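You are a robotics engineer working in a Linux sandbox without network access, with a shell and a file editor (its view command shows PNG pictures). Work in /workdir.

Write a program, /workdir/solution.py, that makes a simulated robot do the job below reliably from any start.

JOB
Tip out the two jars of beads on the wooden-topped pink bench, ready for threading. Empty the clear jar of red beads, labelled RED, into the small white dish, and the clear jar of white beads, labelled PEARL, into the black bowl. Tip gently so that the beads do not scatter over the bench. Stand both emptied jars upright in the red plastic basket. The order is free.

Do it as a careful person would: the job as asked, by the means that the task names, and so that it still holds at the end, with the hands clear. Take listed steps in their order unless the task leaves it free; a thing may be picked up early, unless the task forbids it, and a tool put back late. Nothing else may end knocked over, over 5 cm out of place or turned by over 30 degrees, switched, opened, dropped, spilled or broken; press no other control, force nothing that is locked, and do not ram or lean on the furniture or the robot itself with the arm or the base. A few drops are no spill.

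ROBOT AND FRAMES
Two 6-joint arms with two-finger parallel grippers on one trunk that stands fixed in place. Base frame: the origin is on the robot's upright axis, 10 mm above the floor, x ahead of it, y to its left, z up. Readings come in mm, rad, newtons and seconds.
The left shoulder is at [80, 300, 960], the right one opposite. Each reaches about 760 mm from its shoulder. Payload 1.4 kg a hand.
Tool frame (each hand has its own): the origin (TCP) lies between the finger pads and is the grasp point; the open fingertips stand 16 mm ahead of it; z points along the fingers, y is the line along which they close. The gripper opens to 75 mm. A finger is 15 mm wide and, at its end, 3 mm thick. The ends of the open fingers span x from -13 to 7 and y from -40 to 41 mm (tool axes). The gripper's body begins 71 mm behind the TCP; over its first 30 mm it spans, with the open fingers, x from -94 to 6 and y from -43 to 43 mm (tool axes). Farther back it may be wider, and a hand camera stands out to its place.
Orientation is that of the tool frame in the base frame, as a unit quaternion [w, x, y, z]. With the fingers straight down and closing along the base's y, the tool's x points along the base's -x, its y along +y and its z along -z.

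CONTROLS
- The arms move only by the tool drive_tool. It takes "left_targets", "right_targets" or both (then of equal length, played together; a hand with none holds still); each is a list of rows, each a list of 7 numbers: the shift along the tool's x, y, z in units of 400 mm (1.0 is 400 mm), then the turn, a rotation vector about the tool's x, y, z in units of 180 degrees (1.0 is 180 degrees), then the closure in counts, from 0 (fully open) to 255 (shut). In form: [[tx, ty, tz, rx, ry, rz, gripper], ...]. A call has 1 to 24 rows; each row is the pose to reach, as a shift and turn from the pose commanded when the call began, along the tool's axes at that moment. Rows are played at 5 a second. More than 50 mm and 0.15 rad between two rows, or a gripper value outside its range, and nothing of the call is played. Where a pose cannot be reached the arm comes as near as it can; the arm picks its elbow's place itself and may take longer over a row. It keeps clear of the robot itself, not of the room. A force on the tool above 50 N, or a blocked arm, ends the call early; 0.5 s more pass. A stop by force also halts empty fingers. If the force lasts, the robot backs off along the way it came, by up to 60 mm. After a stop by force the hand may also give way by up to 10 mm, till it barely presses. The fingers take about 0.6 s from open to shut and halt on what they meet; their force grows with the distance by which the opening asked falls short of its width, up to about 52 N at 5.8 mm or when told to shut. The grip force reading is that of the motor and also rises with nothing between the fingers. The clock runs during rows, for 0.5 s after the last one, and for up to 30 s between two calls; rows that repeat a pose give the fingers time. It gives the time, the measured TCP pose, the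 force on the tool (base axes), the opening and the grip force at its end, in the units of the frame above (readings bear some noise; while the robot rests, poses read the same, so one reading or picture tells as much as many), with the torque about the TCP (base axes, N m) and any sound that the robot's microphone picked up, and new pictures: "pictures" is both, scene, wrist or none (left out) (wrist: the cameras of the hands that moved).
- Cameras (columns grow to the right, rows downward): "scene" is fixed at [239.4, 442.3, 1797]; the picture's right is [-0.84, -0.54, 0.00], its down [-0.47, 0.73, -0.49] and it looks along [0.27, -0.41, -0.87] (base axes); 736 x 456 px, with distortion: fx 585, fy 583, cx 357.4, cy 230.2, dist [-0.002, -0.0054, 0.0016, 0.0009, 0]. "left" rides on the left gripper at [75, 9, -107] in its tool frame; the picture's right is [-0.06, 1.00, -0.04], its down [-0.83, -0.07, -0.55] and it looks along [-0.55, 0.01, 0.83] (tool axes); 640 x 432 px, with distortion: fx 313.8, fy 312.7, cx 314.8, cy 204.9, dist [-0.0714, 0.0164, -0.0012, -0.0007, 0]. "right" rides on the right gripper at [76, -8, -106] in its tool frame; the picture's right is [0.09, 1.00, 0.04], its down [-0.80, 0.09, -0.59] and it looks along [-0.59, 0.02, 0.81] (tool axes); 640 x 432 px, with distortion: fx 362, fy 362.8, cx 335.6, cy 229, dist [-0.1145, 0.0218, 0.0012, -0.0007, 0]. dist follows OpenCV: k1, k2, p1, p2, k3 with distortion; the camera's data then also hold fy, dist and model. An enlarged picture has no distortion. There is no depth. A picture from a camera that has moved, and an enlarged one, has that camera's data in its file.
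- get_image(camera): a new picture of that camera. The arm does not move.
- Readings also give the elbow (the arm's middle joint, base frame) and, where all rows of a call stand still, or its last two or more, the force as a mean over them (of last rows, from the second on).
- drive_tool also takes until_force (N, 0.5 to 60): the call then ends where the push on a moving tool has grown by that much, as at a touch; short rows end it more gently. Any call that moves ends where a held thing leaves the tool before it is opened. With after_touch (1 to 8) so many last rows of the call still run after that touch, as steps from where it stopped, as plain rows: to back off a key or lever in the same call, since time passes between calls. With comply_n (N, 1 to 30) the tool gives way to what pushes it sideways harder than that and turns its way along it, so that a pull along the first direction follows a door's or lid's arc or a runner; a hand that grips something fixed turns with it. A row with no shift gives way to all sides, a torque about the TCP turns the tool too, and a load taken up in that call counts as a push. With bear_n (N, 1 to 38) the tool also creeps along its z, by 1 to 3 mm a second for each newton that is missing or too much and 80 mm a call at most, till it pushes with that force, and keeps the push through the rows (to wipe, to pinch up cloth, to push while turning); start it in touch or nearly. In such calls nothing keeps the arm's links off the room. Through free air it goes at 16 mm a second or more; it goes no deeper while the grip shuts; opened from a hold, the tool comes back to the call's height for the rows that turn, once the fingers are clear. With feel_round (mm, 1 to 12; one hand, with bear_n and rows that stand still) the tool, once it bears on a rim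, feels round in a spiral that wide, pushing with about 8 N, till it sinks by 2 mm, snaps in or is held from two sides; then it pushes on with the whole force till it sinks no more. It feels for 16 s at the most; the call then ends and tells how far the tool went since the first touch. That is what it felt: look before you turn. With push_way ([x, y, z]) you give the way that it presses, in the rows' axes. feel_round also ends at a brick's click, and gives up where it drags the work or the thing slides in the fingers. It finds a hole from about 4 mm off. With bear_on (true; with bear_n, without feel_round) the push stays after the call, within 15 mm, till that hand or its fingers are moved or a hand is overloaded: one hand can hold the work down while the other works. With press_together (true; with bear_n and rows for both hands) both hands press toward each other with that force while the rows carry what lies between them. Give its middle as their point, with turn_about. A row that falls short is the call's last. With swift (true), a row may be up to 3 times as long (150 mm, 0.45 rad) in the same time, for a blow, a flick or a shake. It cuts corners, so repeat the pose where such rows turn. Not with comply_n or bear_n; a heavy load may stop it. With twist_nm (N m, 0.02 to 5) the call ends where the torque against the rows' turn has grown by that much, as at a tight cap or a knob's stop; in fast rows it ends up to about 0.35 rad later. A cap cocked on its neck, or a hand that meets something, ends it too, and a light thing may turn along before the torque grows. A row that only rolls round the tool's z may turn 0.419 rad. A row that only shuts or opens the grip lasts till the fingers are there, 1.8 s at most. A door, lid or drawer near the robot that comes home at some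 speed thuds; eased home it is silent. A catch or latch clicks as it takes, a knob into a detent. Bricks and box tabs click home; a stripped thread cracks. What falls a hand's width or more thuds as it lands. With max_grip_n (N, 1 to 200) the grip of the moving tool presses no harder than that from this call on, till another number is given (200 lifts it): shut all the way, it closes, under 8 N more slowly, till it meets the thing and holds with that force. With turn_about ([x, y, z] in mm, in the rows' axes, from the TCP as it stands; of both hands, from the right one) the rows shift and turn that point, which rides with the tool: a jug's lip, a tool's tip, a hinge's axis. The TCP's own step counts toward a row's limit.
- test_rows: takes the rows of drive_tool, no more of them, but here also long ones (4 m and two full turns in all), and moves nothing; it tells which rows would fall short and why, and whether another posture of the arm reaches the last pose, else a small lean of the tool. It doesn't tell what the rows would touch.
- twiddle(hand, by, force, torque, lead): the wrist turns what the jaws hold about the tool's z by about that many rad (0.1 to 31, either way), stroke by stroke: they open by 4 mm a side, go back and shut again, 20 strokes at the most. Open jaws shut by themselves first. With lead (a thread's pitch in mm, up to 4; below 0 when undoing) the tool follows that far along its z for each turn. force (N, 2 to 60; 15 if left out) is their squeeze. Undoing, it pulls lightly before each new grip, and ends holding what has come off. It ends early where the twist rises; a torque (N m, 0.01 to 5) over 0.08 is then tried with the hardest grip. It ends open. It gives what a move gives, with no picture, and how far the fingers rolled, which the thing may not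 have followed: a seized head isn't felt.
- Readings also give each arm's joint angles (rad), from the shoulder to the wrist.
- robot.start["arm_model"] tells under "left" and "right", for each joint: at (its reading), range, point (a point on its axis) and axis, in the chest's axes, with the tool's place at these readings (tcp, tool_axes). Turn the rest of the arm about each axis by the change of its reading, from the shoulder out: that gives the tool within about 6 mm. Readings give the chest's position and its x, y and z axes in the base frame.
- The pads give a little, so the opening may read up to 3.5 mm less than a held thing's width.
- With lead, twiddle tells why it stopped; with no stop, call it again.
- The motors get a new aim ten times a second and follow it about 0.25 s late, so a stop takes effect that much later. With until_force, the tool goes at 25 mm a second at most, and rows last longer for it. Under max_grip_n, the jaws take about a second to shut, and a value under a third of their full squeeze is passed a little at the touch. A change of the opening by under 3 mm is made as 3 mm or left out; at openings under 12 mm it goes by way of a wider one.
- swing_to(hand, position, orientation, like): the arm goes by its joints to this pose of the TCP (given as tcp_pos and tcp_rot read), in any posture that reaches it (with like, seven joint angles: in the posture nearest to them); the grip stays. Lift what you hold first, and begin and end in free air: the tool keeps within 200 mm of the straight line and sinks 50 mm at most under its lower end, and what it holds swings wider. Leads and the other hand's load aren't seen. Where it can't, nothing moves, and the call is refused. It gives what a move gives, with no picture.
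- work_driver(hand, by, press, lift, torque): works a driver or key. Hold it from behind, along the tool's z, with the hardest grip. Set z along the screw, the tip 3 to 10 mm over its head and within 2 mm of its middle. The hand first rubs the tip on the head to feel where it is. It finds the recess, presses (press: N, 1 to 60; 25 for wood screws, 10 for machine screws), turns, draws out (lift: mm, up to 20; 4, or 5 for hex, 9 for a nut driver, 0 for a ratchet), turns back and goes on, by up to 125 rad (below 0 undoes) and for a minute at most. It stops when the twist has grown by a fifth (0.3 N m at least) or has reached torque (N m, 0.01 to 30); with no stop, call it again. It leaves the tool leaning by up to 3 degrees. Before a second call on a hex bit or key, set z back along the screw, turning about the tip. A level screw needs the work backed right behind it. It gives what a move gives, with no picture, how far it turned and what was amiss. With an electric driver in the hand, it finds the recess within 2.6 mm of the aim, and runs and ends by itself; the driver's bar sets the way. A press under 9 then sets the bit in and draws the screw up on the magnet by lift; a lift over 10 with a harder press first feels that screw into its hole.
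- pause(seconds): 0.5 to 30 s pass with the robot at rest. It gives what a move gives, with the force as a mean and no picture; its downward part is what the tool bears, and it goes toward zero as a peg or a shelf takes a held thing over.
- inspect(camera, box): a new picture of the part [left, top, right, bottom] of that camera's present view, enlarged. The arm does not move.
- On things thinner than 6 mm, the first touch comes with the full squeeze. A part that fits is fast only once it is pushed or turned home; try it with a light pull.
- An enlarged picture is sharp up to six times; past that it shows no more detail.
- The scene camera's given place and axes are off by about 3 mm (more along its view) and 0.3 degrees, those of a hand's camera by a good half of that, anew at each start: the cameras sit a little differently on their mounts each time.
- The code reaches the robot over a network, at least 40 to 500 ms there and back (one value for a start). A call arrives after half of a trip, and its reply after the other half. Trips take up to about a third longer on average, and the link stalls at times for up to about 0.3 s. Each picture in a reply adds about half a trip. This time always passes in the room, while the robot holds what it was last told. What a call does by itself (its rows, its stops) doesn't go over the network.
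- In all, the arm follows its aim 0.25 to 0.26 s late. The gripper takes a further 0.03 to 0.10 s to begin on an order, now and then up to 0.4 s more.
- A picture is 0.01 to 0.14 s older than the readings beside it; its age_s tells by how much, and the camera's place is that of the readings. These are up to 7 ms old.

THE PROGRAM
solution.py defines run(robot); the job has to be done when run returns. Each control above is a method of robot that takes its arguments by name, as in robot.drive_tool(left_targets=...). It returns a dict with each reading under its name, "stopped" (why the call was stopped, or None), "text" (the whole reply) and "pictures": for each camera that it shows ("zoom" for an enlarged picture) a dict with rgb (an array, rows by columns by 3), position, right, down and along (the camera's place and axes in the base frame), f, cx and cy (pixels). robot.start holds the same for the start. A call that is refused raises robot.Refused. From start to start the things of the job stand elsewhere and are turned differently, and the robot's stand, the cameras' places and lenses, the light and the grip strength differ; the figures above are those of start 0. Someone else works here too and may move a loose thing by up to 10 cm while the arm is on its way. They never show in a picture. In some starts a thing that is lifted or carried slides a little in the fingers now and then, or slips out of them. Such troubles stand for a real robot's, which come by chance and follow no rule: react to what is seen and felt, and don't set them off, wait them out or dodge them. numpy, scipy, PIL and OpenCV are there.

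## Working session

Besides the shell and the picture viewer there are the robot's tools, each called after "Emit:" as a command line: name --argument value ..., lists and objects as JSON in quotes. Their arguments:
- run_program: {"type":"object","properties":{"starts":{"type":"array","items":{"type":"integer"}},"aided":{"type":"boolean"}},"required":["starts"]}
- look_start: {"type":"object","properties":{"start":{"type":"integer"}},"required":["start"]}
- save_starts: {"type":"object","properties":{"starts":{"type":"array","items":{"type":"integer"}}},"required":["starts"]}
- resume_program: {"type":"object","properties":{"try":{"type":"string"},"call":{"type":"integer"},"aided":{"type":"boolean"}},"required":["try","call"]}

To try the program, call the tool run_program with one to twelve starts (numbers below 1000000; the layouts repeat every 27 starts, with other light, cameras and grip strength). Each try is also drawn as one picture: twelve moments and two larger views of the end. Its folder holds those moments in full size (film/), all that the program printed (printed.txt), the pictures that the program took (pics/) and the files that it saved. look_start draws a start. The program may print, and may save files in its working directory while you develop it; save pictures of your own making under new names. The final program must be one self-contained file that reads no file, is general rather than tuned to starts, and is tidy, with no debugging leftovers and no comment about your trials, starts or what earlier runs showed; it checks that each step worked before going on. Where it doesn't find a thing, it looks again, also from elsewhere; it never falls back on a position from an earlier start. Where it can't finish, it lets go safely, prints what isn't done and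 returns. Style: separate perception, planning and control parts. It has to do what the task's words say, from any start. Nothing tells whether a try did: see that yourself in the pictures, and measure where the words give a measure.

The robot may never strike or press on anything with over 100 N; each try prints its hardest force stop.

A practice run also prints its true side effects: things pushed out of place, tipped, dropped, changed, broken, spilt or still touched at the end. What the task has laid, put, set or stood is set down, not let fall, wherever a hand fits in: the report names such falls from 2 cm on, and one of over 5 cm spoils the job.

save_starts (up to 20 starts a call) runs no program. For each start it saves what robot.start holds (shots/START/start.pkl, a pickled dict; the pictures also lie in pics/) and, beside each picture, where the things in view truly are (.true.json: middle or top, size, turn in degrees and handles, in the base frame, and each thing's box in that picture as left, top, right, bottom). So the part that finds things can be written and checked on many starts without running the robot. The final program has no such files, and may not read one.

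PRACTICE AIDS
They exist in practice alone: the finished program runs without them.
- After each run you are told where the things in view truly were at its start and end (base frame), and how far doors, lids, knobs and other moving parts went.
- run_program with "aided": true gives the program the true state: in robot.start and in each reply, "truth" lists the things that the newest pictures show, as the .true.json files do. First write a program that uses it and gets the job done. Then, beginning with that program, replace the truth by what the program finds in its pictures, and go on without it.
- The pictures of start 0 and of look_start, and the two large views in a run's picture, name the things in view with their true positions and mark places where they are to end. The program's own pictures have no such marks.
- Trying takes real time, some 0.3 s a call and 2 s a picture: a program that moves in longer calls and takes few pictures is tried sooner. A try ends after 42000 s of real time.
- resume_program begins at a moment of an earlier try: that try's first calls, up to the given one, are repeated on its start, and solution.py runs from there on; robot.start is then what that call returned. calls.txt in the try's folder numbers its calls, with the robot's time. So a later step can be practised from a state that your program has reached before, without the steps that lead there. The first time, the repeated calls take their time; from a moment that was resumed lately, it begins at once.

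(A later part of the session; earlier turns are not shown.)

```bash
cd /workdir && cat dev/brief.sh; cat runs/013_start159/dbg.txt | cut -c1-220 | head -150; ls runs/013_start159
```

```text
#!/bin/bash
# brief.sh RUNNO : steps and failures of each start
for d in /workdir/runs/$1_*; do echo "== ${d##*start} $(grep -h END $d/dbg.txt)"; grep -e STEP -e FAILED -e Error -e ' tilt' $d/dbg.txt | cut -c6-90 | sed -e 's/  */ /g' -e 's/STEP //' -e 's/ jar / /' -e 's/\[\]//' -e 's/\(tilt ...\).*/\1/' -e 's/ @.*//' | tr '\n' '|'; echo; done
   0 route 40.0 [41. 28.] 2
   5 route 40.0 [41. 28.] 2
  13 route 40.0 [28. 33.] 4
  19 route 40.0 [33. 38.] 4
  24 route 40.0 [38. 46.] 2
  28 route 40.0 [46. 31.] 10
  38 route 40.0 [27. 72.] 10
  42 route 40.0 [72. 53.] 2
  47 route 40.0 [53. 48.] 6
  51 route 40.0 [51. 28.] 3
  62 route 40.0 [22. 72.] 2
  69 route 40.0 [72. 47.] 2
  75 route 40.0 [52. 46.] 3
  80 route 40.0 [46. 41.] 4
  88 route 40.0 [41. 70.] 2
  93 route 40.0 [65. 54.] 2
  98 route 40.0 [51. 72.] 2
 105 black bowl 0.83 [462.44 -12.63 853.27   0.  ]
 106 white dish 0.82 [425.05 146.59 854.46   0.  ]
 107 red basket 0.76 [ 419.59 -296.98  852.78    0.02]
 108 jar 0.49 [ 716.67 -130.92  849.75    0.  ]
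 109 jar 0.27 [767.54   3.01 849.54   0.  ]
 111 edges [0.64 0.51 0.78 0.15] 353.8009851461823 [-323.82  592.72]
 113 [('black bowl', array([458.68, -11.17, 856.83]), array([48.69,  6.46, 56.65])), ('white dish', array([420.49, 147.69, 856.83]), array([45.35,  6.63, 41.32])), ('red basket', array([ 416.36, -295.85,  856.83]), array
 122 STEP 37 PEARL jar pick r 0.51 p25 h88 s0 r668 y-24 @713,-128
 122 route 40.0 [72. 17.] 8
 151   snap 0 39
 151   left? PEARL jar 0.41 0.41 [-0.08 -2.99]
 158   snap 1 42
 159   servo [-0.48 -4.38 -7.35] 0.25
 163   servo [ 0.69 -0.54  0.03] 0.25
 168   snap 2 46
 172   at [ 0.2   0.2  86.79] [-0.  0. 88.] grip 69.4
 178   seat [-1.44 -1.49  8.87  0.68] 0.31 69.4
 178   snap 3 49
 180 STEP 50 PEARL jar pour r 0.21 p24 h85 s9 [120. -18.][]
 180 route 40.0 [13. 32.] 17
 207   seat [-0.   -1.14 -0.73  0.7 ] 0.36 69.2
 209   snap 4 53
 209   left? black bowl 0.87 0.87 [-1.4   0.61]
 222   seat [-0.28  0.4  -0.1  -0.1 ] 0.37 69.4
 224   snap 5 58
 224   left? black bowl 0.8 0.8 [0.89 2.87]
 235   seat [ 0.62  0.43 -0.17 -0.04] 0.41 69.0
 237   snap 6 61
 238   left? black bowl 0.82 0.82 [0.09 1.61]
 276   seat [ 0.05  0.7  -1.03 -0.15] 0.42 69.0
 276   snap 7 66
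 276   tilt 125.42053981981627
 295   speckle black bowl 0.102237605
 297 STEP 70 PEARL jar stow r 0.05 p24 h86 s7 r354 y-24 @417,-351
 297 route 40.0 [30. 41.] 13
 318   seat [-1.07 -1.71  1.74  0.  ] 0.31 69.0
 320   snap 8 73
 320   left? red basket 0.77 0.77 [4.37 1.79]
 328   seat [ 0.02  0.2   2.47 -0.37] 0.29 69.0
 330   snap 9 76
 330   left? red basket 0.81 0.83 [ 4.08 -2.2 ]
 346   lower [13.   8.1  4.   4.1  4. ]
 350   snap 10 83
 357   snap 11 86
 357   stands [-2.64  0.53  2.58] 0.25 aim [-4.45  0.12 -2.58]
 362 STEP 87 RED jar pick r 4.67 p12 h92 s24 r758 y24 @762,4
 362 route 40.0 [24. -1.] 11
 377   snap 12 90
 378   left? RED jar 0.28 0.28 [-0.73  3.04]
 384   snap 13 93
 385   servo [ 8.67 -6.54 -5.25] 0.23
 389   servo [ 1.71 -0.94  0.15] 0.22
 392   servo [ 2.51 -5.06  0.68] 0.2
 400   snap 14 101
 410   at [-27.06   1.28  82.01] [-24.   0.  92.] grip 0.0
 416 FAILED the fingers missed the RED jar
 418 route 40.0 [-1. 72.] 5
 428 route 40.0 [72. 72.] 2
 432 route 40.0 [72. 72.] 2
 442 route 40.0 [72. 72.] 2
 447 route 40.0 [72. 24.] 2
 452   snap 15 117
 452   again RED jar 0.51 [-6.04 34.08]
 452   new clutter 0
 458 STEP 118 RED jar pick l 11.80 p12 h92 s18 r763 y-12 @768,26
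 458 route 40.0 [19. 24.] 2
 464 route 40.0 [ 20. -12.] 7
 472   snap 16 122
 472   left? RED jar 0.26 0.26 [0.1 3.3]
 484   snap 17 128
 485   servo [  2.65   2.91 -10.28] 0.23
 490   servo [-1.   -0.38 -0.89] 0.26
 501   snap 18 135
 505   at [-17.39   0.28  97.49] [-18.   0.  92.] grip 67.0
 511   seat [-2.78 -5.31  6.47  0.82] 0.29 67.0
 511   snap 19 138
 516 STEP 139 RED jar set down l 2.44 p9 h92 s24 r540 y0 @410,-106
 516 route 10.0 [12. 14.] 14
 563   seat [-0.07  0.87  0.1   0.07] 0.35 67.0
 576   lower [12.3 10.5  4.4 -0.3 -1.  -1.9]
 579   snap 20 152
 589   snap 21 155
 589   stands [0.57 3.78 0.83] 0.39 aim [-3.42 -0.18 -0.83]
 591 STEP 156 RED jar pick l 0.23 p20 h88 s0 r542 y0 @414,-106
 591 route 40.0 [17. 20.] 6
 600   snap 22 158
 602 FAILED something on the bench has been moved
 602 route 40.0 [19. 15.] 4
 609 route 40.0 [19. 64.] 2
 615 route 40.0 [62. 72.] 2
 621 route 40.0 [72. 72.] 2
 631 route 40.0 [72. 72.] 2
 638 route 40.0 [72. 24.] 2
 647   snap 23 172
 647   new clutter 121
 650 STEP 173 RED jar pick l 0.23 p20 h88 s0 r542 y0 @414,-106
 650 route 40.0 [24. 24.] 2
 655 route 40.0 [15. 20.] 5
 663   snap 24 176
 663   left? RED jar 0.32 0.32 [-0.18 -3.84]
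 670   snap 25 179
 670   servo [-0.56 -1.6   0.34] 0.3
 675   servo [ 0.98 -1.12  0.72] 0.33
 681   snap 26 183
 685   at [ 0.06 -0.32 87.57] [-0.  0. 88.] grip 70.6
 690   seat [0.66 1.15 0.03 0.46] 0.33 70.6
 690   snap 27 186
 692 STEP 187 RED jar pour l 0.21 p21 h89 s-0 [ 60. -18.][]
 693 route 40.0 [15. 34.] 9
 707   seat [-1.26 -1.11  0.94  0.04] 0.32 70.4
 710   snap 28 189
 710   left? white dish 0.71 0.71 [1.62 1.15]
 723   seat [-0.22  0.93 -0.43 -0.35] 0.37 70.4
 725   snap 29 192
 725   left? white dish 0.63 0.62 [-0.55 -0.96]
 734   seat [-0.57 -0.83 -0.04  0.21] 0.38 70.4
 737   snap 30 195
 737   left? white dish 0.78 0.78 [-1.06 -1.96]
 769   seat [ 0.08  0.13  0.77 -0.23] 0.4 70.4
 769   snap 31 200
 769   tilt 125.19729140580574
 786   speckle white dish 0.08771385
 788 STEP 204 RED jar stow l 0.03 p19 h88 s1 r635 y0 @415,-222
 788 route 40.0 [33. 26.] 6
 809   seat [ 0.36  0.32  1.14 -0.45] 0.32 70.4
 811   snap 32 207
 811   left? red basket 0.77 0.78 [ 2.95 -0.23]
 821   seat [-1.24 -1.67  1.41  0.69] 0.28 70.4
 823   snap 33 211
 823   left? red basket 0.71 0.75 [4.39 0.58]
 838   lower [12.6  9.2  4.5  2.   2.9]
 841   snap 34 218
 849   snap 35 221
calls.txt
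dbg.txt
film
film.png
log.pkl
pics
printed.txt
snap00.pkl
snap01.pkl
snap02.pkl
snap03.pkl
snap04.pkl
snap05.pkl
snap06.pkl
snap07.pkl
snap08.pkl
snap09.pkl
snap10.pkl
snap11.pkl
snap12.pkl
snap13.pkl
snap14.pkl
snap15.pkl
snap16.pkl
snap17.pkl
snap18.pkl
snap19.pkl
snap20.pkl
snap21.pkl
snap22.pkl
snap23.pkl
snap24.pkl
snap25.pkl
snap26.pkl
snap27.pkl
snap28.pkl
snap29.pkl
snap30.pkl
snap31.pkl
snap32.pkl
snap33.pkl
snap34.pkl
snap35.pkl
snap36.pkl
solution.py
```

```bash
cd /workdir && wc -c parts/* && cat parts/e_job.py
```

```text
12356 parts/a_model.py
 6388 parts/b1_views.py
10598 parts/b2_things.py
 6496 parts/b3_fit.py
 7223 parts/b4_bench.py
 6623 parts/b5_survey.py
11349 parts/c1_world.py
 8392 parts/c2_plan.py
 7166 parts/d_control.py
16953 parts/e_job.py
93544 total


# ----------------------------------------------------------------------- job

class Job:
    """Surveys the bench, then takes each jar through its steps."""

    MOST_STEPS = 26

    def __init__(self, robot):
        self.robot = robot
        self.arms = {hand: Arm(robot, hand) for hand in HANDS}
        self.models = [arm.model for arm in self.arms.values()]
        self.scene_error = Estimate(np.zeros(6), [0.3 * DEG] * 3 + [3, 3, 5])
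        self.survey = Survey()
        self.watch = None
        self.room = self.high_air = Room.unseen(self.models)
        self.random = np.random.default_rng(0)
        self.workers = []               # the models of the arms near enough to the work
        self.arm = None                 # the arm that is out of its rest
        self.held = self.grasp = None   # the jar in its hand, and the tool's pose in that jar's frame
        self.emptied = set()            # jars that have been tipped out
        self.tipped = set()             # jars that have been tipped, if perhaps in vain
        self.missing = set()            # things that have to be found again
        self.trusted = set()            # things that seemed moved once, and were not
        self.disturbed = False          # whether the bench has changed since it was last looked over

    @property
    def standing(self):
        return [thing for thing in self.survey.things if thing is not self.held]

    @property
    def carried(self):
        return self.held.spheres(self.grasp) if self.held else NOTHING

    @property
    def unfinished(self):
        return [jar for jar in self.survey.jars
                if jar is self.held or jar in self.missing or jar not in self.emptied or not self.survey.in_basket(jar)]

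    # Looking

    def _without_arms(self, view, arms):
        for arm in arms:
            centres, radii = arm.model.spheres(arm.posture, self.carried if arm is self.arm else NOTHING)
            view.hide(centres, radii + 6)
        return view

    def scene_view(self):
        picture = self.robot.get_image(camera="scene")["pictures"]["scene"]
        picture['state'] = [a.posture for a in self.arms.values()], self.scene_error.value.copy()  #dbg
        return self._without_arms(SceneView(picture, self.scene_error), self.arms.values())

    def hand_view(self):
        return self._without_arms(self.arm.look(), [arm for arm in self.arms.values() if arm is not self.arm])

    def lookout_views(self, model, middle, count):
        """Views of the bench around `middle` from fresh postures of one arm."""
        self.use(model.hand)
        views = []
        space = Space(model, [self.high_air, self.room])
        for posture in plan_lookouts(space, self.hand_view(), middle, count, self.random):
            with suppress(StepFailed):
                self.go_to(posture)
                views.append(self.hand_view())
        return views

    def survey_bench(self):
        for arm in self.arms.values():
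            self.rise(arm)
        self.survey.glance(self.scene_view())
        self.workers = [model for model in self.models if norm((self.survey.middle - model.origin)[:2]) < 800]
        for tries_left in (2, 1, 0):
            for model in self.workers:
                self.survey.views += self.lookout_views(model, self.survey.middle, 13 - 3 * len(self.workers))
            try:
                self.survey.measure()
                break
            except StepFailed:
                if not tries_left:
                    raise
        self.watch = Watch(self.survey.views[0], self.survey)
        self.survey.views.clear()
        self.room = Room.surveyed(self.models, self.survey.bench, self.survey.things)

    def miss(self, things, reason):
        self.missing.update(things)
        self.disturbed = True
        raise StepFailed(reason)

    def look_at_hold(self):
        """See how the jar sits in the fingers; gives the hand's view past the jar, and whether it has slid."""
        view = self.hand_view()
        grasp, match = NearJar(self.held, view).held(self.grasp)
        say('  seat', (grasp_numbers(grasp) - grasp_numbers(self.grasp)) / [DEG, 1, 1, DEG], round(match, 2), self.arm.opening)  #dbg
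        slide = np.abs(grasp_numbers(grasp) - grasp_numbers(self.grasp))
        if match > NearJar.FAIR_MATCH:
            self.grasp = grasp
        view.hide(apply(view.tool, self.carried[:, :3]), self.carried[:, 3])
        return view, self.grasp is grasp and np.any(slide > [6 * DEG, 8, 8, 6 * DEG])

    def look_around(self, aim=None):
        """Check that the jar sits as it sat, and the things stand where they stood, above all the one aimed at."""
        view, slid = self.look_at_hold() if self.held else (self.hand_view(), False)
        scene = self.scene_view()
        snap(self, [scene, view])  #dbg
        bared = self.watch.bared(scene)
        if bared.sum() > 60:
            self.miss([thing for thing in self.standing if thing.silhouette(scene)[bared].sum() > 15],
                      "something on the bench has been moved")
        if aim and aim not in self.trusted and self.survey.has_left(aim, [scene, view], self.standing):
            self.miss([aim], f"the {aim.name} has been moved")
        if slid:
            raise StepFailed(f"the {self.held.name} has slid in the fingers")
        return view

    def look_again(self):
        """Get out of the scene camera's way and find what is missing, with a free hand also from elsewhere."""
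        spot = np.mean([thing.foot for thing in self.missing or self.standing], 0)
        views = []
        if self.held:
            self.go_to(plan_standby(self.space, self.grasp, self.watch.view.eye, spot, self.random), 25)
        else:
            views += self.lookout_views(min(self.workers, key=lambda model: norm(spot - model.origin)), spot, 4)
            self.go_to(REST)
        scene = self.scene_view()
        snap(self, [scene])  #dbg
        bared = self.watch.bared(scene)
        self.missing.update(thing for thing in self.standing if thing.silhouette(scene)[bared].sum() > 15)
        for thing in [thing for thing in self.standing if thing in self.missing]:
            before = thing.foot
            if self.survey.find_again(thing, views + [scene], 150, set(self.standing) - self.missing):
                self.missing.remove(thing)
                self.trusted |= {thing} if norm(thing.foot - before) < 6 else set()
        for thing in self.standing:
            self.watch.forget(thing)
        self.survey.bench.add_clutter(scene, self.watch.covered(scene))
        self.watch = Watch(scene, self.survey)
        self.room = Room.surveyed(self.models, self.survey.bench, self.survey.things)
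        self.disturbed = False

    # Moving

    @property
    def space(self):
        return Space(self.arm.model, [self.room] + (self.standing if self.watch else []), self.carried)

    def rise(self, arm):
        """Lift a hand straight up from where it starts, and fold the arm."""
        start = arm.tool
        outward = rot(2, bearing(start[:3, 3] - arm.model.origin))
        half = pose(outward @ rot(1, 172 * DEG), np.r_[start[:2, 3], 990])
        high = pose(outward @ rot(1, 140 * DEG), np.r_[start[:2, 3], 1110])
        path = arm.model.solve(np.r_[straight(start, half), straight(half, high)])
        arm.follow(np.r_[path, Router(Space(arm.model, [self.room]), path[-1], REST, self.random).path()], 33)

    def use(self, hand):
        """Make this hand, or none, the one at work; the other one goes to its rest."""
        if self.arm and self.arm.hand != hand:
            self.go_to(REST)
        self.arm = self.arms.get(hand)

    def route(self, goal, margin=Router.MARGIN):
        upright = self.grasp[2, :3] if self.held else None
        return Router(self.space, self.arm.posture, goal, self.random, upright).path(margin)

    def go_to(self, posture, pace=33):
        self.arm.follow(self.route(posture), pace)

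    def travel(self, tool, aim):
        """Bring the tool to a pose, with a look around before the last stretch."""
        path = self.route(self.arm.model.solve(tool))
        path = np.concatenate([np.linspace(a, b, 20) for a, b in zip(path, path[1:])])
        far = np.flatnonzero(norm(self.arm.model.forward(path)[:, :3, 3] - tool[:3, 3]) > 110)
        if len(far):
            self.arm.follow(path[:far[-1] + 1])
            self.look_around(aim)
            path = path[far[-1]:]
        self.arm.follow(path, 15)
        self.arm.settle(tool)

    def let_go(self, jar):
        """Open the hand and draw it back from the jar."""
        arm = self.arm
        if self.held:
            self.survey.stand(jar, (arm.tool @ inverse(self.grasp))[:3, 3])
        self.held, arm.load = None, 0.0
        arm.release()
        if jar.distance(arm.tool[:3, 3]) < 8:
            away = (Planner.BASKET_MOVES if self.survey.in_basket(jar) else Planner.BENCH_MOVES)[0]
            arm.move_straight(shifted(arm.tool, rot(2, bearing(arm.tool[:3, 2])) @ away), 6)

    # Steps

    def close_in(self, jar, grasp, away):
        """Guide the open fingers around the jar by the hand's camera; gives the jar's pose."""
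        arm = self.arm
        foot, match = NearJar(jar, self.look_around()).standing(jar.foot, 6)
        say('  servo', foot - jar.foot, round(match, 2))  #dbg
        if match < NearJar.FAIR_MATCH or norm(foot - jar.foot) > 24:
            if jar not in self.trusted:
                self.miss([jar], f"the {jar.name} is not where it stood")
            foot = jar.foot
        for share in (0.9, 0.55) if norm((foot - jar.foot)[:2]) > 9 else (0.55,):
            arm.move_straight(reach_for(arm.model, arm.tool, foot, shifted(grasp, share * away)), 6)
            seen, match = NearJar(jar, self.hand_view()).standing(foot, 3)
            say('  servo', seen - foot, round(match, 2))  #dbg
            if match > NearJar.FAIR_MATCH and norm(seen - foot) < 12:
                foot = seen
        self.survey.stand(jar, foot)
        tool = reach_for(arm.model, arm.tool, foot, grasp)
        arm.move_straight(tool, 6)
        arm.settle(tool)
        return pose(rot(2, bearing(arm.tool[:3, 2])), foot)

    def pick(self, jar, step):
        arm = self.arm
        away, lift = Planner.BENCH_MOVES
        self.travel(step.target @ shifted(step.grasp, away), jar)
        stand = self.close_in(jar, step.grasp, away)
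        snap(self, [self.hand_view()])  #dbg
        arm.grip(25 if Planner.is_pinch(step.grasp) else 200)
        say('  at', (inverse(stand) @ arm.tool)[:3, 3], step.grasp[:3, 3], 'grip', arm.opening)  #dbg
        if not arm.holds_something:
            self.miss([jar], f"the fingers missed the {jar.name}")
        self.held, self.grasp = jar, side_grasp(*grasp_numbers(inverse(stand) @ arm.tool))
        self.watch.forget(jar)
        arm.load = Jar.EMPTY_WEIGHT if jar in self.emptied else Jar.FULL_WEIGHT
        arm.move_straight(stand @ shifted(self.grasp, lift), 6)
        self.look_at_hold()
        snap(self, [0])  #dbg

    def pour(self, jar, step):
        arm, vessel = self.arm, self.survey.vessel_for(jar)
        jars = pour_poses(jar, vessel, *step.target, Planner.TILTS)

        def path():
            return arm.model.solve(jars @ self.grasp)

        def tilt():
            return np.arccos(arm.tool[2, :3] @ self.grasp[2, :3])

        self.travel(jars[0] @ self.grasp, vessel)
        self.look_around(vessel)
        try:
            arm.follow(path()[:4], 12)
            self.look_around(vessel)
            if arm.model.leeway(path()[3:-1]).min() < 0:
                raise StepFailed(f"the {jar.name} cannot be tipped as it now sits in the fingers")
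            arm.settle(jars[3] @ self.grasp)
            arm.follow(path()[3:], 5)
            arm.load = Jar.EMPTY_WEIGHT
            self.robot.pause(seconds=1)
            self.look_at_hold()
            snap(self, [0])  #dbg
            say('  tilt', tilt() / DEG)  #dbg
            if tilt() < 113 * DEG:
                raise StepFailed(f"the {jar.name} was not tipped far enough")
        finally:
            if arm.holds_something:
                arm.follow(path()[:1 + np.sum(Planner.TILTS[1:] < tilt())][::-1], 15)
        if jar not in self.tipped and self.survey.looks_empty(vessel, self.scene_view()):
            self.tipped.add(jar)
            raise StepFailed(f"no beads show in the {vessel.name}")
        self.emptied.add(jar)

    def put_down(self, jar, step):
        arm = self.arm
        lift = (Planner.BASKET_MOVES if step.action == "stow" else Planner.BENCH_MOVES)[1]
        above = step.target @ shifted(self.grasp, lift)
        if step.action == "stow":
            self.travel(above, self.survey.basket)
            self.look_around(self.survey.basket)
        elif Planner.is_pinch(self.grasp):
            arm.follow(self.route(arm.model.solve(above), margin=10), 7)
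            self.look_at_hold()
        else:
            self.travel(above, None)
            self.look_around()
        arm.lower(step.target @ self.grasp)
        snap(self, [self.hand_view()])  #dbg
        self.let_go(jar)
        foot, match = NearJar(jar, self.hand_view()).standing(jar.foot, 6)
        snap(self, [0])  #dbg
        say('  stands', foot - jar.foot, round(match, 2), 'aim', step.target[:3, 3] - foot)  #dbg
        if match < NearJar.FAIR_MATCH or norm(foot - jar.foot) > 24:
            self.miss([jar], f"the {jar.name} is not seen upright where it was put")
        self.survey.stand(jar, foot)

    def take_step(self):
        steps = {}
        for jar in [self.held] if self.held else self.unfinished:
            vessel = None if jar in self.emptied else self.survey.vessel_for(jar)
            planner = Planner(self.workers, self.room, self.survey, jar, vessel)
            steps[jar] = planner.next_step(self.arm.hand, self.grasp) if self.held else planner.next_step()
        jar, step = min(steps.items(), key=lambda item: item[1].risk)
        say('STEP', len(REC.log), jar.name, describe(step, self.arms[step.hand].model))  #dbg
        if step.risk > Planner.MOST_RISK:
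            self.miss([], f"there is no safe way to go on with the {jar.name}")
        self.use(step.hand)
        try:
            {"pick": self.pick, "pour": self.pour}.get(step.action, self.put_down)(jar, step)
        except StepFailed:
            if not self.held:
                self.let_go(jar)
            raise

    def check_hold(self):
        if self.held and not self.arm.holds_something:
            jar = self.held
            self.missing.add(jar)
            self.let_go(jar)
            raise StepFailed(f"the {jar.name} has slipped out of the fingers")

    def inspect(self):
        """Miss the jars that the scene camera does not see standing where they were put."""
        views = [self.scene_view()]
        self.missing = {jar for jar in self.survey.jars if not self.survey.find_again(jar, views, 20, self.standing)}

    def work(self):
        """Take steps until both jars are emptied and seen to stand in the basket, with the hands at rest."""
        self.survey_bench()
        inspected = False
        for _ in range(self.MOST_STEPS):
            try:
                self.check_hold()
                if self.disturbed or self.missing - set(self.survey.jars if self.held else ()):
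                    self.look_again()
                elif self.unfinished:
                    inspected = False
                    self.take_step()
                else:
                    self.use(None)
                    if inspected:
                        return
                    self.inspect()
                    inspected = True
            except StepFailed as failure:
                say('FAILED', failure)  #dbg
                print(f"Planning anew: {failure}.")
        raise StepFailed("too many steps have failed")

    def give_up(self):
        """Stand a held jar on the bench, and take the hands away."""
        with suppress(StepFailed):
            self.check_hold()
            if self.held:
                planner = Planner(self.workers, self.room, self.survey, self.held, None)
                self.put_down(self.held, planner.way_out(self.arm.model, self.grasp))
        with suppress(StepFailed):
            self.use(None)

    def report(self):
        """Print what is not done."""
        scene = self.scene_view()
        snap(self, [scene])  #dbg
        for jar in self.survey.jars:
            vessel = self.survey.vessel_for(jar)
            if jar not in self.emptied or self.survey.looks_empty(vessel, scene):
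                print(f"Not done: no beads have been tipped into the {vessel.name}.")
            if jar in self.unfinished:
                print(f"Not done: the {jar.name} does not stand empty in the basket.")


def run(robot):
    job = Job(robot)
    try:
        job.work()
    except StepFailed as failure:
        print(f"Giving up: {failure}.")
        job.give_up()
    job.report()
```

View /workdir/runs/013_start159/film.png

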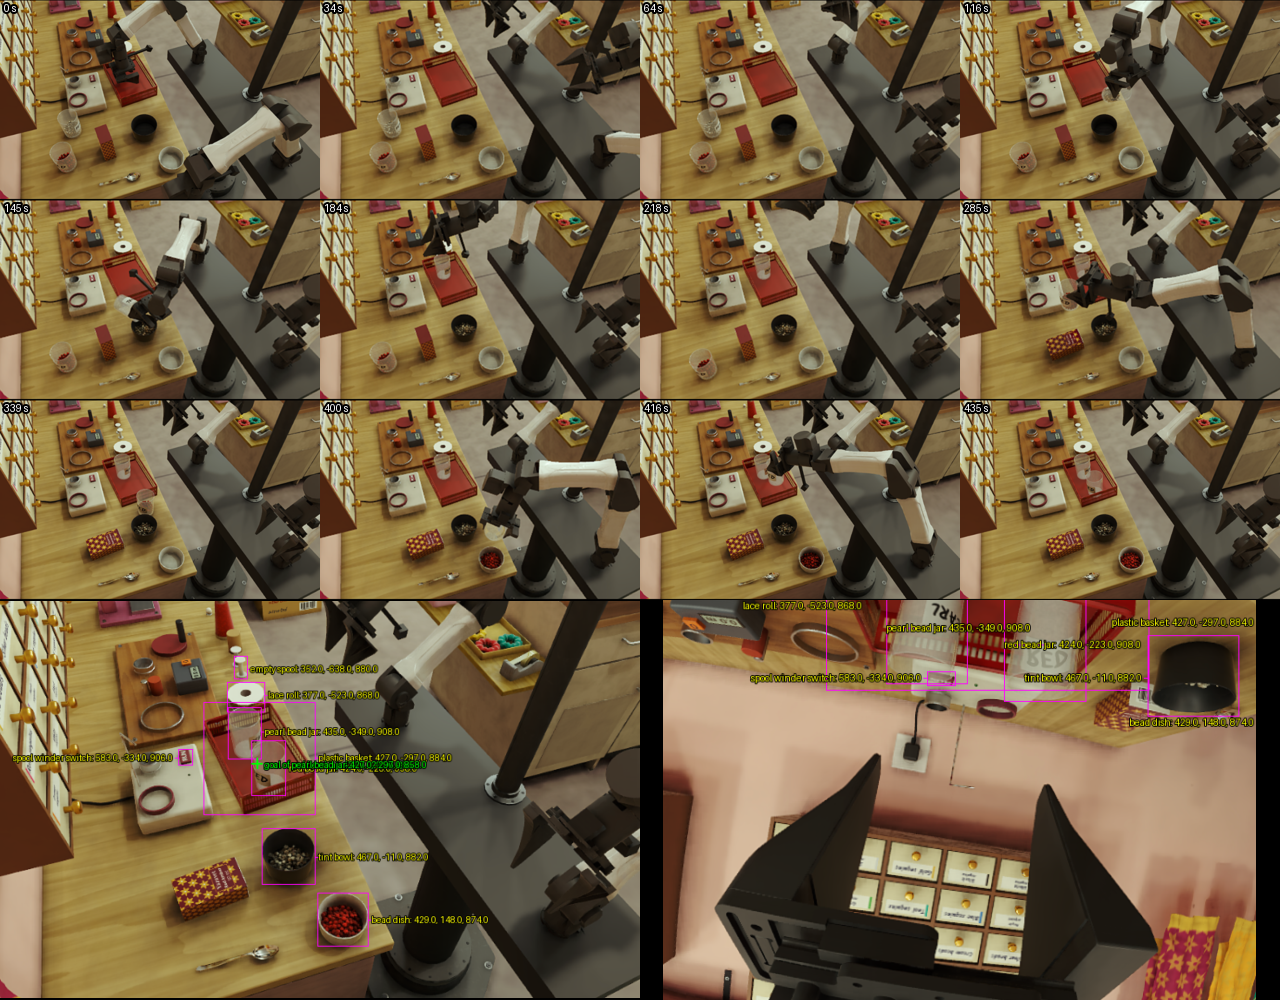

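```bash
cd /workdir && cat parts/c1_world.py parts/c2_plan.py
```

```text
# ------------------------------------------------------------------ planning

REST = np.array([0.0, -0.9, 2.0, 1.2, 0.0, 0.0])  # folded over the trunk, out of the scene camera's way
NOTHING = np.zeros((0, 4))


def corner_distance(first, second):
    """Signed distance from the region in which both signed distances are negative."""
    return np.hypot(np.maximum(first, 0), np.maximum(second, 0)) + np.minimum(np.maximum(first, second), 0)


def segment_distance(points, start, end):
    """Horizontal distance from the line segment between two points."""
    offset, line = (points - start)[..., :2], (end - start)[..., :2]
    share = np.clip((offset * line).sum(-1) / np.maximum(norm(line), 1e-6) ** 2, 0, 1)
    return norm(offset - share[..., None] * line)


def deck_distance(points):
    """Horizontal distance from the deck on which the arms stand."""
    return corner_distance(np.abs(points[..., 0] - 68) - 137, np.abs(points[..., 1]) - 445)


class Room:
    """Distances from what the job leaves alone: columns of given heights, and the robot's trunk."""

    STEP, RANGE = 6.0, 20  # the size of a cell, and the most cells over which distances are told
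    LOW, HIGH = np.array([-300.0, -1150, 820]), np.array([1000.0, 1150, 1500])
    CELLS = grid(np.arange(LOW[0], HIGH[0], STEP), np.arange(LOW[1], HIGH[1], STEP))

    def __init__(self, tops, ceilings):
        heights = np.arange(self.LOW[2], self.HIGH[2], self.STEP)
        tops = np.where(deck_distance(self.CELLS) < 0, 922, tops)
        mast = norm(self.CELLS - [-25, 0])
        tops = np.where(mast < 35, np.inf, tops)
        ceilings = np.where(mast < 150, 1380, ceilings)
        layers = np.array([cv2.distanceTransform(np.uint8((tops < height) & (height < ceilings)), cv2.DIST_L2, 0) ** 2
                           for height in heights])
        squares = np.minimum(layers, self.RANGE ** 2)
        for gap in range(1, self.RANGE):
            np.minimum(squares[gap:], layers[:-gap] + gap ** 2, out=squares[gap:])
            np.minimum(squares[:-gap], layers[gap:] + gap ** 2, out=squares[:-gap])
        self.field = np.moveaxis((np.sqrt(squares) - 0.5) * self.STEP, 0, 2)

    @classmethod
    def unseen(cls, models):
        """Before the survey, only the air above the trunk and high up near the shoulders counts as free."""
        near = np.min([norm(cls.CELLS - model.base[:2]) for model in models], 0) < 520
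        return cls(np.where(deck_distance(cls.CELLS) < 80, 922, np.where(near, 1055, np.inf)), np.inf)

    @classmethod
    def surveyed(cls, models, bench, things):
        """The bench as mapped. Away from the work, where thin things could go unseen, it counts as built up."""
        cells = bench.cells
        corners = [thing.foot for thing in things] + [model.origin for model in models]
        between = np.min([segment_distance(cells, *pair) for pair in combinations(corners, 2)], 0) < 110
        beside = np.min([thing.footprint(cells) for thing in things], 0) < 250
        on_bench, from_wall = bench.inset(cells) > 0, bench.back.depth(cells)
        mapped = between | (beside & ~(on_bench & (from_wall < 260))) | (deck_distance(cells) < 80)
        tops = bench.height + np.where(mapped, bench.clutter, bench.TALLEST)
        return cls(np.where(from_wall < 5, np.inf, tops), np.where(from_wall < 175, bench.height + 270, np.inf))

    def distance(self, points):
        index = np.clip(((points - self.LOW) / self.STEP + 0.5).astype(np.int32), 0, np.array(self.field.shape) - 1)
        return self.field[index[..., 0], index[..., 1], index[..., 2]]


class Space:
    """The clearance of one arm, with what it carries, from a list of obstacles."""

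    def __init__(self, model, obstacles, carried=NOTHING):
        self.model, self.obstacles, self.carried = model, obstacles, carried

    def _resting_arm_distance(self, points):
        sideways = np.abs(points[..., 1] + self.model.base[1]) - 70
        return corner_distance(corner_distance(points[..., 0] - 260, sideways), points[..., 2] - 1350)

    def distance(self, points):
        distance = self._resting_arm_distance(points)
        for obstacle in self.obstacles:
            distance = np.minimum(distance, obstacle.distance(points))
        return distance

    def clearance(self, postures):
        flat = np.reshape(postures, (-1, 6))
        result = np.empty(len(flat))
        riding = len(self.model.hand_spheres) + len(self.carried)
        for first in range(0, len(flat), 500):
            part = flat[first:first + 500]
            centres, radii = self.model.spheres(part, self.carried)
            gaps = self.distance(centres) - radii
            own = self.model.upper_arm_distance(part, centres[:, :riding]) - radii[:riding]
            result[first:first + 500] = np.minimum(gaps.min(1), own.min(1))
        return result.reshape(np.shape(postures)[:-1])


class Router:
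    """Finds a path between two postures by growing a random tree from each."""

    REACH = np.array([500.0, 450, 400, 240, 170, 130])  # about how far a joint's turn moves the hand
    MARGIN = 40.0

    def __init__(self, space, start, goal, random, upright=None):
        """`upright` is a direction in the tool frame that has to keep pointing up."""
        self.space, self.model, self.random, self.upright = space, space.model, random, upright
        self.ends = np.array([start, goal])
        self.end_clearance = space.clearance(self.ends)
        self.least_leeway = min(0.04, self.model.leeway(self.ends).min() - 1e-6)
        self.most_tilt = max(30 * DEG, self._tilt(self.ends).max() + 2 * DEG)
        self.margin = self.MARGIN

    def _tilt(self, postures):
        if self.upright is None:
            return np.zeros(len(postures))
        return np.arccos(np.clip(self.model.nominal(postures)[:, 2, :3] @ self.upright, -1, 1))

    def _valid(self, postures):
        away = norm((postures[:, None] - self.ends) * self.REACH)
        needed = np.minimum(self.margin, (self.end_clearance - 4 + 0.15 * away).min(1))
        return ((self.space.clearance(postures) >= needed) & (self._tilt(postures) <= self.most_tilt)
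                & (self.model.leeway(postures) >= self.least_leeway))

    def _advance(self, start, aim):
        """The last valid posture on the way to the aim, and whether it is the aim."""
        line = np.linspace(start, aim, int(norm((aim - start) * self.REACH) / 10) + 2)
        valid = self._valid(line)
        return (aim, True) if valid.all() else (line[max(int(0.8 * valid.argmin()) - 1, 0)], False)

    def _waypoints(self, count):
        """Random valid postures: the ends' tool poses, raised, turned and moved about."""
        tools = self.model.forward(self.ends)
        end = self.random.integers(0, 2, count)
        spread = self.random.uniform(0, 1, (count, 1))
        share = self.random.uniform(0, 1, (count, 1)) * spread
        places = (1 - share) * tools[end, :3, 3] + share * tools[1 - end, :3, 3]
        places += spread * self.random.normal([0, 0, 100], [130, 130, 100], (count, 3))
        turns = rot(2, spread[:, 0] * self.random.normal(0, 1, count))
        postures = self.model.solve(pose(turns @ tools[end, :3, :3], places))
        postures = np.clip(postures + spread * self.random.normal(0, 0.12, (count, 6)),
                           self.model.low + 0.12, self.model.high - 0.12)
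        return postures[self._valid(postures)]

    def _connect(self):
        if self._advance(*self.ends)[1]:
            return list(self.ends)
        trees = [[[end]] for end in self.ends]  # each node is the whole branch that leads to it

        def grow(tree, aim):
            branch = tree[norm((np.array([node[-1] for node in tree]) - aim) * self.REACH).argmin()]
            reached, arrived = self._advance(branch[-1], aim)
            tree.append(branch + [reached])
            return arrived

        for turn, aim in enumerate(self._waypoints(3000)[:500]):
            grow(trees[turn % 2], aim)
            if grow(trees[1 - turn % 2], trees[turn % 2][-1][-1]):
                return trees[0][-1] + trees[1][-1][::-1][1:]
        return None

    def _shorten(self, path):
        path = [posture for a, b in zip(path, path[1:]) for posture in np.linspace(a, b, 5)[:-1]] + [path[-1]]
        for _ in range(40):
            first, last = np.sort(self.random.integers(0, len(path), 2))
            if last > first + 1 and self._advance(path[first], path[last])[1]:
                path = path[:first + 1] + path[last:]

    def path(self, margin=MARGIN):
        """A path that keeps this margin from all obstacles, or failing that a part of it."""
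        for self.margin in margin * np.array([1, 0.7, 0.45, 0.25]):
            path = self._connect()
            if path is not None:
                say('route', self.margin, self.end_clearance.round(), len(path))  #dbg
                return self._shorten(path)
        raise StepFailed(f"the {self.model.hand} arm has no free path")


def plan_lookouts(space, camera, middle, count, random):
    """Unlike postures from which the hand's camera sees the bench around `middle`."""
    model = space.model
    postures = random.uniform([-1, -0.9, 0.7, -0.5, -1.1, -1.8], [1, 0.8, 2.5, 1.4, 1.1, 1.8], (40000, 6))
    postures[:, 0] += bearing(middle - model.origin)
    cameras = model.forward(postures) @ model.mount
    facing = (unit(middle - cameras[:, :3, 3]) * cameras[:, :3, 2]).sum(1) > 0.8
    postures, cameras = postures[facing], cameras[facing]
    spots = middle + np.r_[circle(90, 0, 6), circle(170, 60, 10), circle(250, 0, 14)]
    seen = sample(camera.clear, camera.project_local(apply(inverse(cameras), spots))).mean(1)
    rays = cameras[:, :3, 3] - middle
    worth = seen + 0.6 * unit(rays)[:, 2] - norm(rays) / 2500
    worth[(space.clearance(postures) < 30) | (model.leeway(postures) < 0.1)] = -np.inf
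    traits = np.c_[cameras[:, :3, 3] / 150, postures[:, 3:] * [1, 1.5, 0.7]]
    novelty = np.full(len(postures), 2.5)
    chosen = []
    for _ in range(count):
        chosen.append((worth + 0.25 * novelty).argmax())
        novelty = np.minimum(novelty, norm(traits - traits[chosen[-1]]))
    return sorted(postures[chosen], key=lambda posture: posture[5])


def plan_standby(space, grasp, eye, spot, random):
    """A posture that holds a jar upright over the trunk, well out of the line from the eye to the spot."""
    model = space.model
    headings, reaches, heights = random.uniform([-1.6, 260, 100], [1.6, 420, 300], (200, 3)).T
    places = model.origin + reaches[:, None] * level(headings) + heights[:, None] * UP
    postures = model.solve(pose(rot(2, headings) @ grasp[:3, :3], places))
    aside = norm(np.cross(model.spheres(postures, NOTHING)[0] - eye, unit(spot - eye))).min(1)
    cramped = (space.clearance(postures) < 30) | (model.leeway(postures) < 0.08)
    return postures[np.argmax(np.minimum(aside, 220) - 20 * np.abs(headings) - 1e3 * cramped)]


def reach_for(model, tool, foot, grasp):
    """The pose for a grasp on a jar at this foot, straight on from where the wrist is, as deep as the arm reaches."""
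    knuckle = tool[:3, 3] - model.tool[2] * tool[:3, 2]
    tools = pose(rot(2, bearing(foot - knuckle)), foot) @ shifted(grasp, stack(-np.arange(12), 0, 0))
    return tools[np.argmax(np.minimum(model.leeway(model.solve(tools)), 0.02))]


def pour_poses(jar, vessel, heading, spin, tilts):
    """Poses of a jar that tips toward the heading, its lip just above the vessel and short of its middle."""
    axes = rot(2, heading) @ rot(1, tilts)
    height = vessel.height + 12 + jar.height * np.maximum(np.cos(tilts), 0)
    lip = vessel.foot - 0.33 * vessel.radius * level(heading) + height[..., None] * UP
    return pose(axes @ rot(2, spin), lip - axes @ [jar.radius, 0, jar.height])


@dataclass
class Step:
    """What one hand is to do next with a jar, and the risk of all that is then left to do with it."""
    action: str         # pick, pour, set down or stow
    hand: str
    risk: float
    grasp: np.ndarray
    target: np.ndarray  # the jar's pose; for a pour, its heading and spin


class Planner:
    """Weighs the ways to get one jar emptied and into the basket, with regrasps on the bench if need be."""

    # Pitch, height and shortfall: firm grasps, and fingertip pinches that draw a far jar nearer.
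    GRASPS = side_grasp(*np.array([*product(np.r_[15:41:5] * DEG, (68, 78, 88), [0]),
                                   *product(np.r_[9:22:3] * DEG, [92], (12, 18, 24, 29, 34))]).T)
    # Shifts of the tool in the jar's frame: where the open hand comes from, and where it lifts the jar to.
    BENCH_MOVES = np.array([[-55.0, 0, 15], [-15, 0, 25]])
    BASKET_MOVES = np.array([[-45.0, 0, 45], [-5, 0, 80]])
    TILTS = np.arange(45, 126, 10) * DEG
    REGRASP_RISK, MOST_RISK = 0.3, 30.0

    def __init__(self, models, room, survey, jar, vessel):
        """`vessel` is None for a jar that is empty already."""
        self.models, self.room, self.survey, self.jar, self.vessel = models, room, survey, jar, vessel
        self.others = [thing for thing in survey.things if thing is not jar]

    @staticmethod
    def is_pinch(grasps):
        return grasps[..., 0, 3] < -11

    def _risk(self, model, tools):
        """The risk of paths of tool poses, from their least clearance and least leeway."""
        postures = model.solve(tools)
        leeway = model.leeway(postures).min(-1)
        usable = leeway > 0.03
        clearance = Space(model, [self.room, *self.others]).clearance(postures[usable]).min(-1)
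        risk = np.full(leeway.shape, np.inf)
        risk[usable] = np.exp((4 - clearance) / 7) + 0.2 * np.exp(-leeway[usable] / 0.07)
        return risk

    def _stances(self, model, grasps, feet, moves):
        """Risks and jar poses for taking or leaving the jar: by foot, heading and grasp."""
        headings = bearing(feet - model.origin)[:, None] + np.arange(-72, 73, 12) * DEG
        jars = pose(rot(2, headings), feet[:, None])
        paths = shifted(grasps[:, None], np.r_[[np.zeros(3)], moves / 2, moves])
        askew = 0.02 * np.linspace(-1, 1, headings.shape[1])[:, None] ** 2
        return self._risk(model, jars[:, :, None, None] @ paths) + askew, jars

    def _pours(self, model, grasps):
        """Risks of the pours, by pour and grasp, and their headings and spins."""
        pours = grid(np.arange(0, 360, 12), np.arange(-36, 37, 18)).reshape(-1, 2) * DEG
        jars = pour_poses(self.jar, self.vessel, pours[:, :1], pours[:, 1:], self.TILTS)
        spheres = self.jar.spheres(np.eye(4))
        beside = Space(model, [self.room] + [thing for thing in self.others if thing is not self.vessel])
        clearance = (beside.distance(apply(jars, spheres[:, :3])) - spheres[:, 3]).min((1, 2))
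        risk = self._risk(model, jars[:, None] @ grasps[:, None])
        risk += (np.exp(-clearance / 7) + 0.03 * pours[:, 1] ** 2)[:, None]
        return risk + np.where(self.is_pinch(grasps), np.inf, ramp(grasps[:, 2, 3], 70, 100) * 0.08), pours

    def _stows(self, model, grasps):
        """Like _stances, for spots in the basket that lie over the bench and leave room for the other jar."""
        basket = self.survey.basket
        room = basket.size.value[:2] - self.jar.radius - 20
        spots = grid(np.linspace(-1, 1, 3) * room[0], np.linspace(-1, 1, 9) * room[1], [basket.FLOOR])
        feet = apply(basket.pose, spots.reshape(-1, 3))
        risk, jars = self._stances(model, grasps, feet, self.BASKET_MOVES)
        risk[self.survey.bench.inset(feet) < 20] = np.inf
        other, = (jar for jar in self.survey.jars if jar is not self.jar)
        if basket.footprint(other.foot) < 0:
            crowding = np.exp((self.jar.radius + 4 - other.footprint(feet)) / 7)
        else:
            in_way = segment_distance(feet[:, None, None], jars[..., :3, 3], (jars @ [-170, 0, 0, 1])[..., :3]) < 110
            crowding = np.where(in_way, 1, risk.min(2)).min((1, 2))
        return risk + crowding[:, None, None] + 0.3 * self.is_pinch(grasps), jars

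    def _gap(self, feet):
        """The free room around a jar standing at these feet."""
        bench = self.survey.bench
        bare = (bench.clutter < 6) & (bench.inset(bench.cells) > 0) & (bench.back.depth(bench.cells) > 0)
        spaces = np.float32(ndimage.distance_transform_edt(bare) * Room.STEP)
        gaps = [sample(spaces, (feet - Room.LOW)[..., 1::-1] / Room.STEP)]
        return np.min(gaps + [thing.footprint(feet) for thing in self.others], 0) - self.jar.radius

    def _free_spots(self):
        offsets = np.arange(-9, 10) * 45.0
        feet = self.jar.foot + grid(offsets, offsets, [0]).reshape(-1, 3)
        return feet[(self._gap(feet) > 15) & (self.room.distance(feet + 60 * UP) > 45)]

    def _best(self, feet, hand, held):
        """The best next step, if the jar may stand at these feet between grasps; the first is its own."""
        grasps = self.GRASPS if hand is None else np.r_[self.GRASPS, [held]]
        pinch = self.is_pinch(grasps)
        stances, stands = map(np.array, zip(*(self._stances(m, grasps, feet, self.BENCH_MOVES) for m in self.models)))
        stows, spots = map(np.array, zip(*(self._stows(model, grasps) for model in self.models)))
        drawn = (norm(feet - feet[0]) < 150) & (self._gap(np.linspace(feet[0], feet, 6)[1:]).min(0) > 8)
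        taking = stances.min(2) + np.where(pinch, (grasps[:, 0, 3] / 33) ** 8, 0)  # by arm, foot and grasp
        taking[:, 1:, pinch] = np.inf
        leaving = stances.min(2) + self.REGRASP_RISK + (pinch & ~drawn[:, None])
        leaving += norm(feet - feet[0])[:, None] / 10000

        def with_regrasps(direct):
            holding = direct
            for _ in range(3):
                detours = leaving + (taking + holding[:, None]).min((0, 2))[:, None]
                holding = np.minimum(direct, detours.min(1))
            return holding, detours

        direct = stows.min((1, 2))
        if self.vessel:
            pours, ways = map(np.array, zip(*(self._pours(model, grasps) for model in self.models)))
            direct = pours.min(1) + with_regrasps(direct)[0]
        holding, detours = with_regrasps(direct)
        if hand is None:
            total = taking[:, 0] + holding
            arm, grasp = np.unravel_index(total.argmin(), total.shape)
            self.why = taking[arm, 0, grasp]  #dbg
            return Step("pick", self.models[arm].hand, total.min(), grasps[grasp],
                        stands[arm, 0, stances[arm, 0, :, grasp].argmin()])
        arm = [model.hand for model in self.models].index(hand)
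        if holding[arm, -1] < direct[arm, -1]:
            foot = detours[arm, :, -1].argmin()
            action, target = "set down", stands[arm, foot, stances[arm, foot, :, -1].argmin()]
        elif self.vessel:
            action, target = "pour", ways[arm, pours[arm, :, -1].argmin()]
        else:
            action, target = "stow", spots[arm].reshape(-1, 4, 4)[stows[arm, ..., -1].argmin()]
        return Step(action, hand, holding[arm, -1], held, target)

    def next_step(self, hand=None, held=None):
        """The best next step for a jar that stands on the bench, or that a hand holds with this grasp."""
        step = self._best(self.jar.foot[None], hand, held)
        if step.risk > self.REGRASP_RISK:
            step = self._best(np.r_[[self.jar.foot], self._free_spots()], hand, held)
        return step

    def way_out(self, model, held):
        """The safest way to stand a held jar on the bench."""
        risks, jars = self._stances(model, held[None], np.r_[[self.jar.foot], self._free_spots()], self.BENCH_MOVES)
        return Step("set down", model.hand, risks.min(), held, jars.reshape(-1, 4, 4)[risks.argmin()])
```

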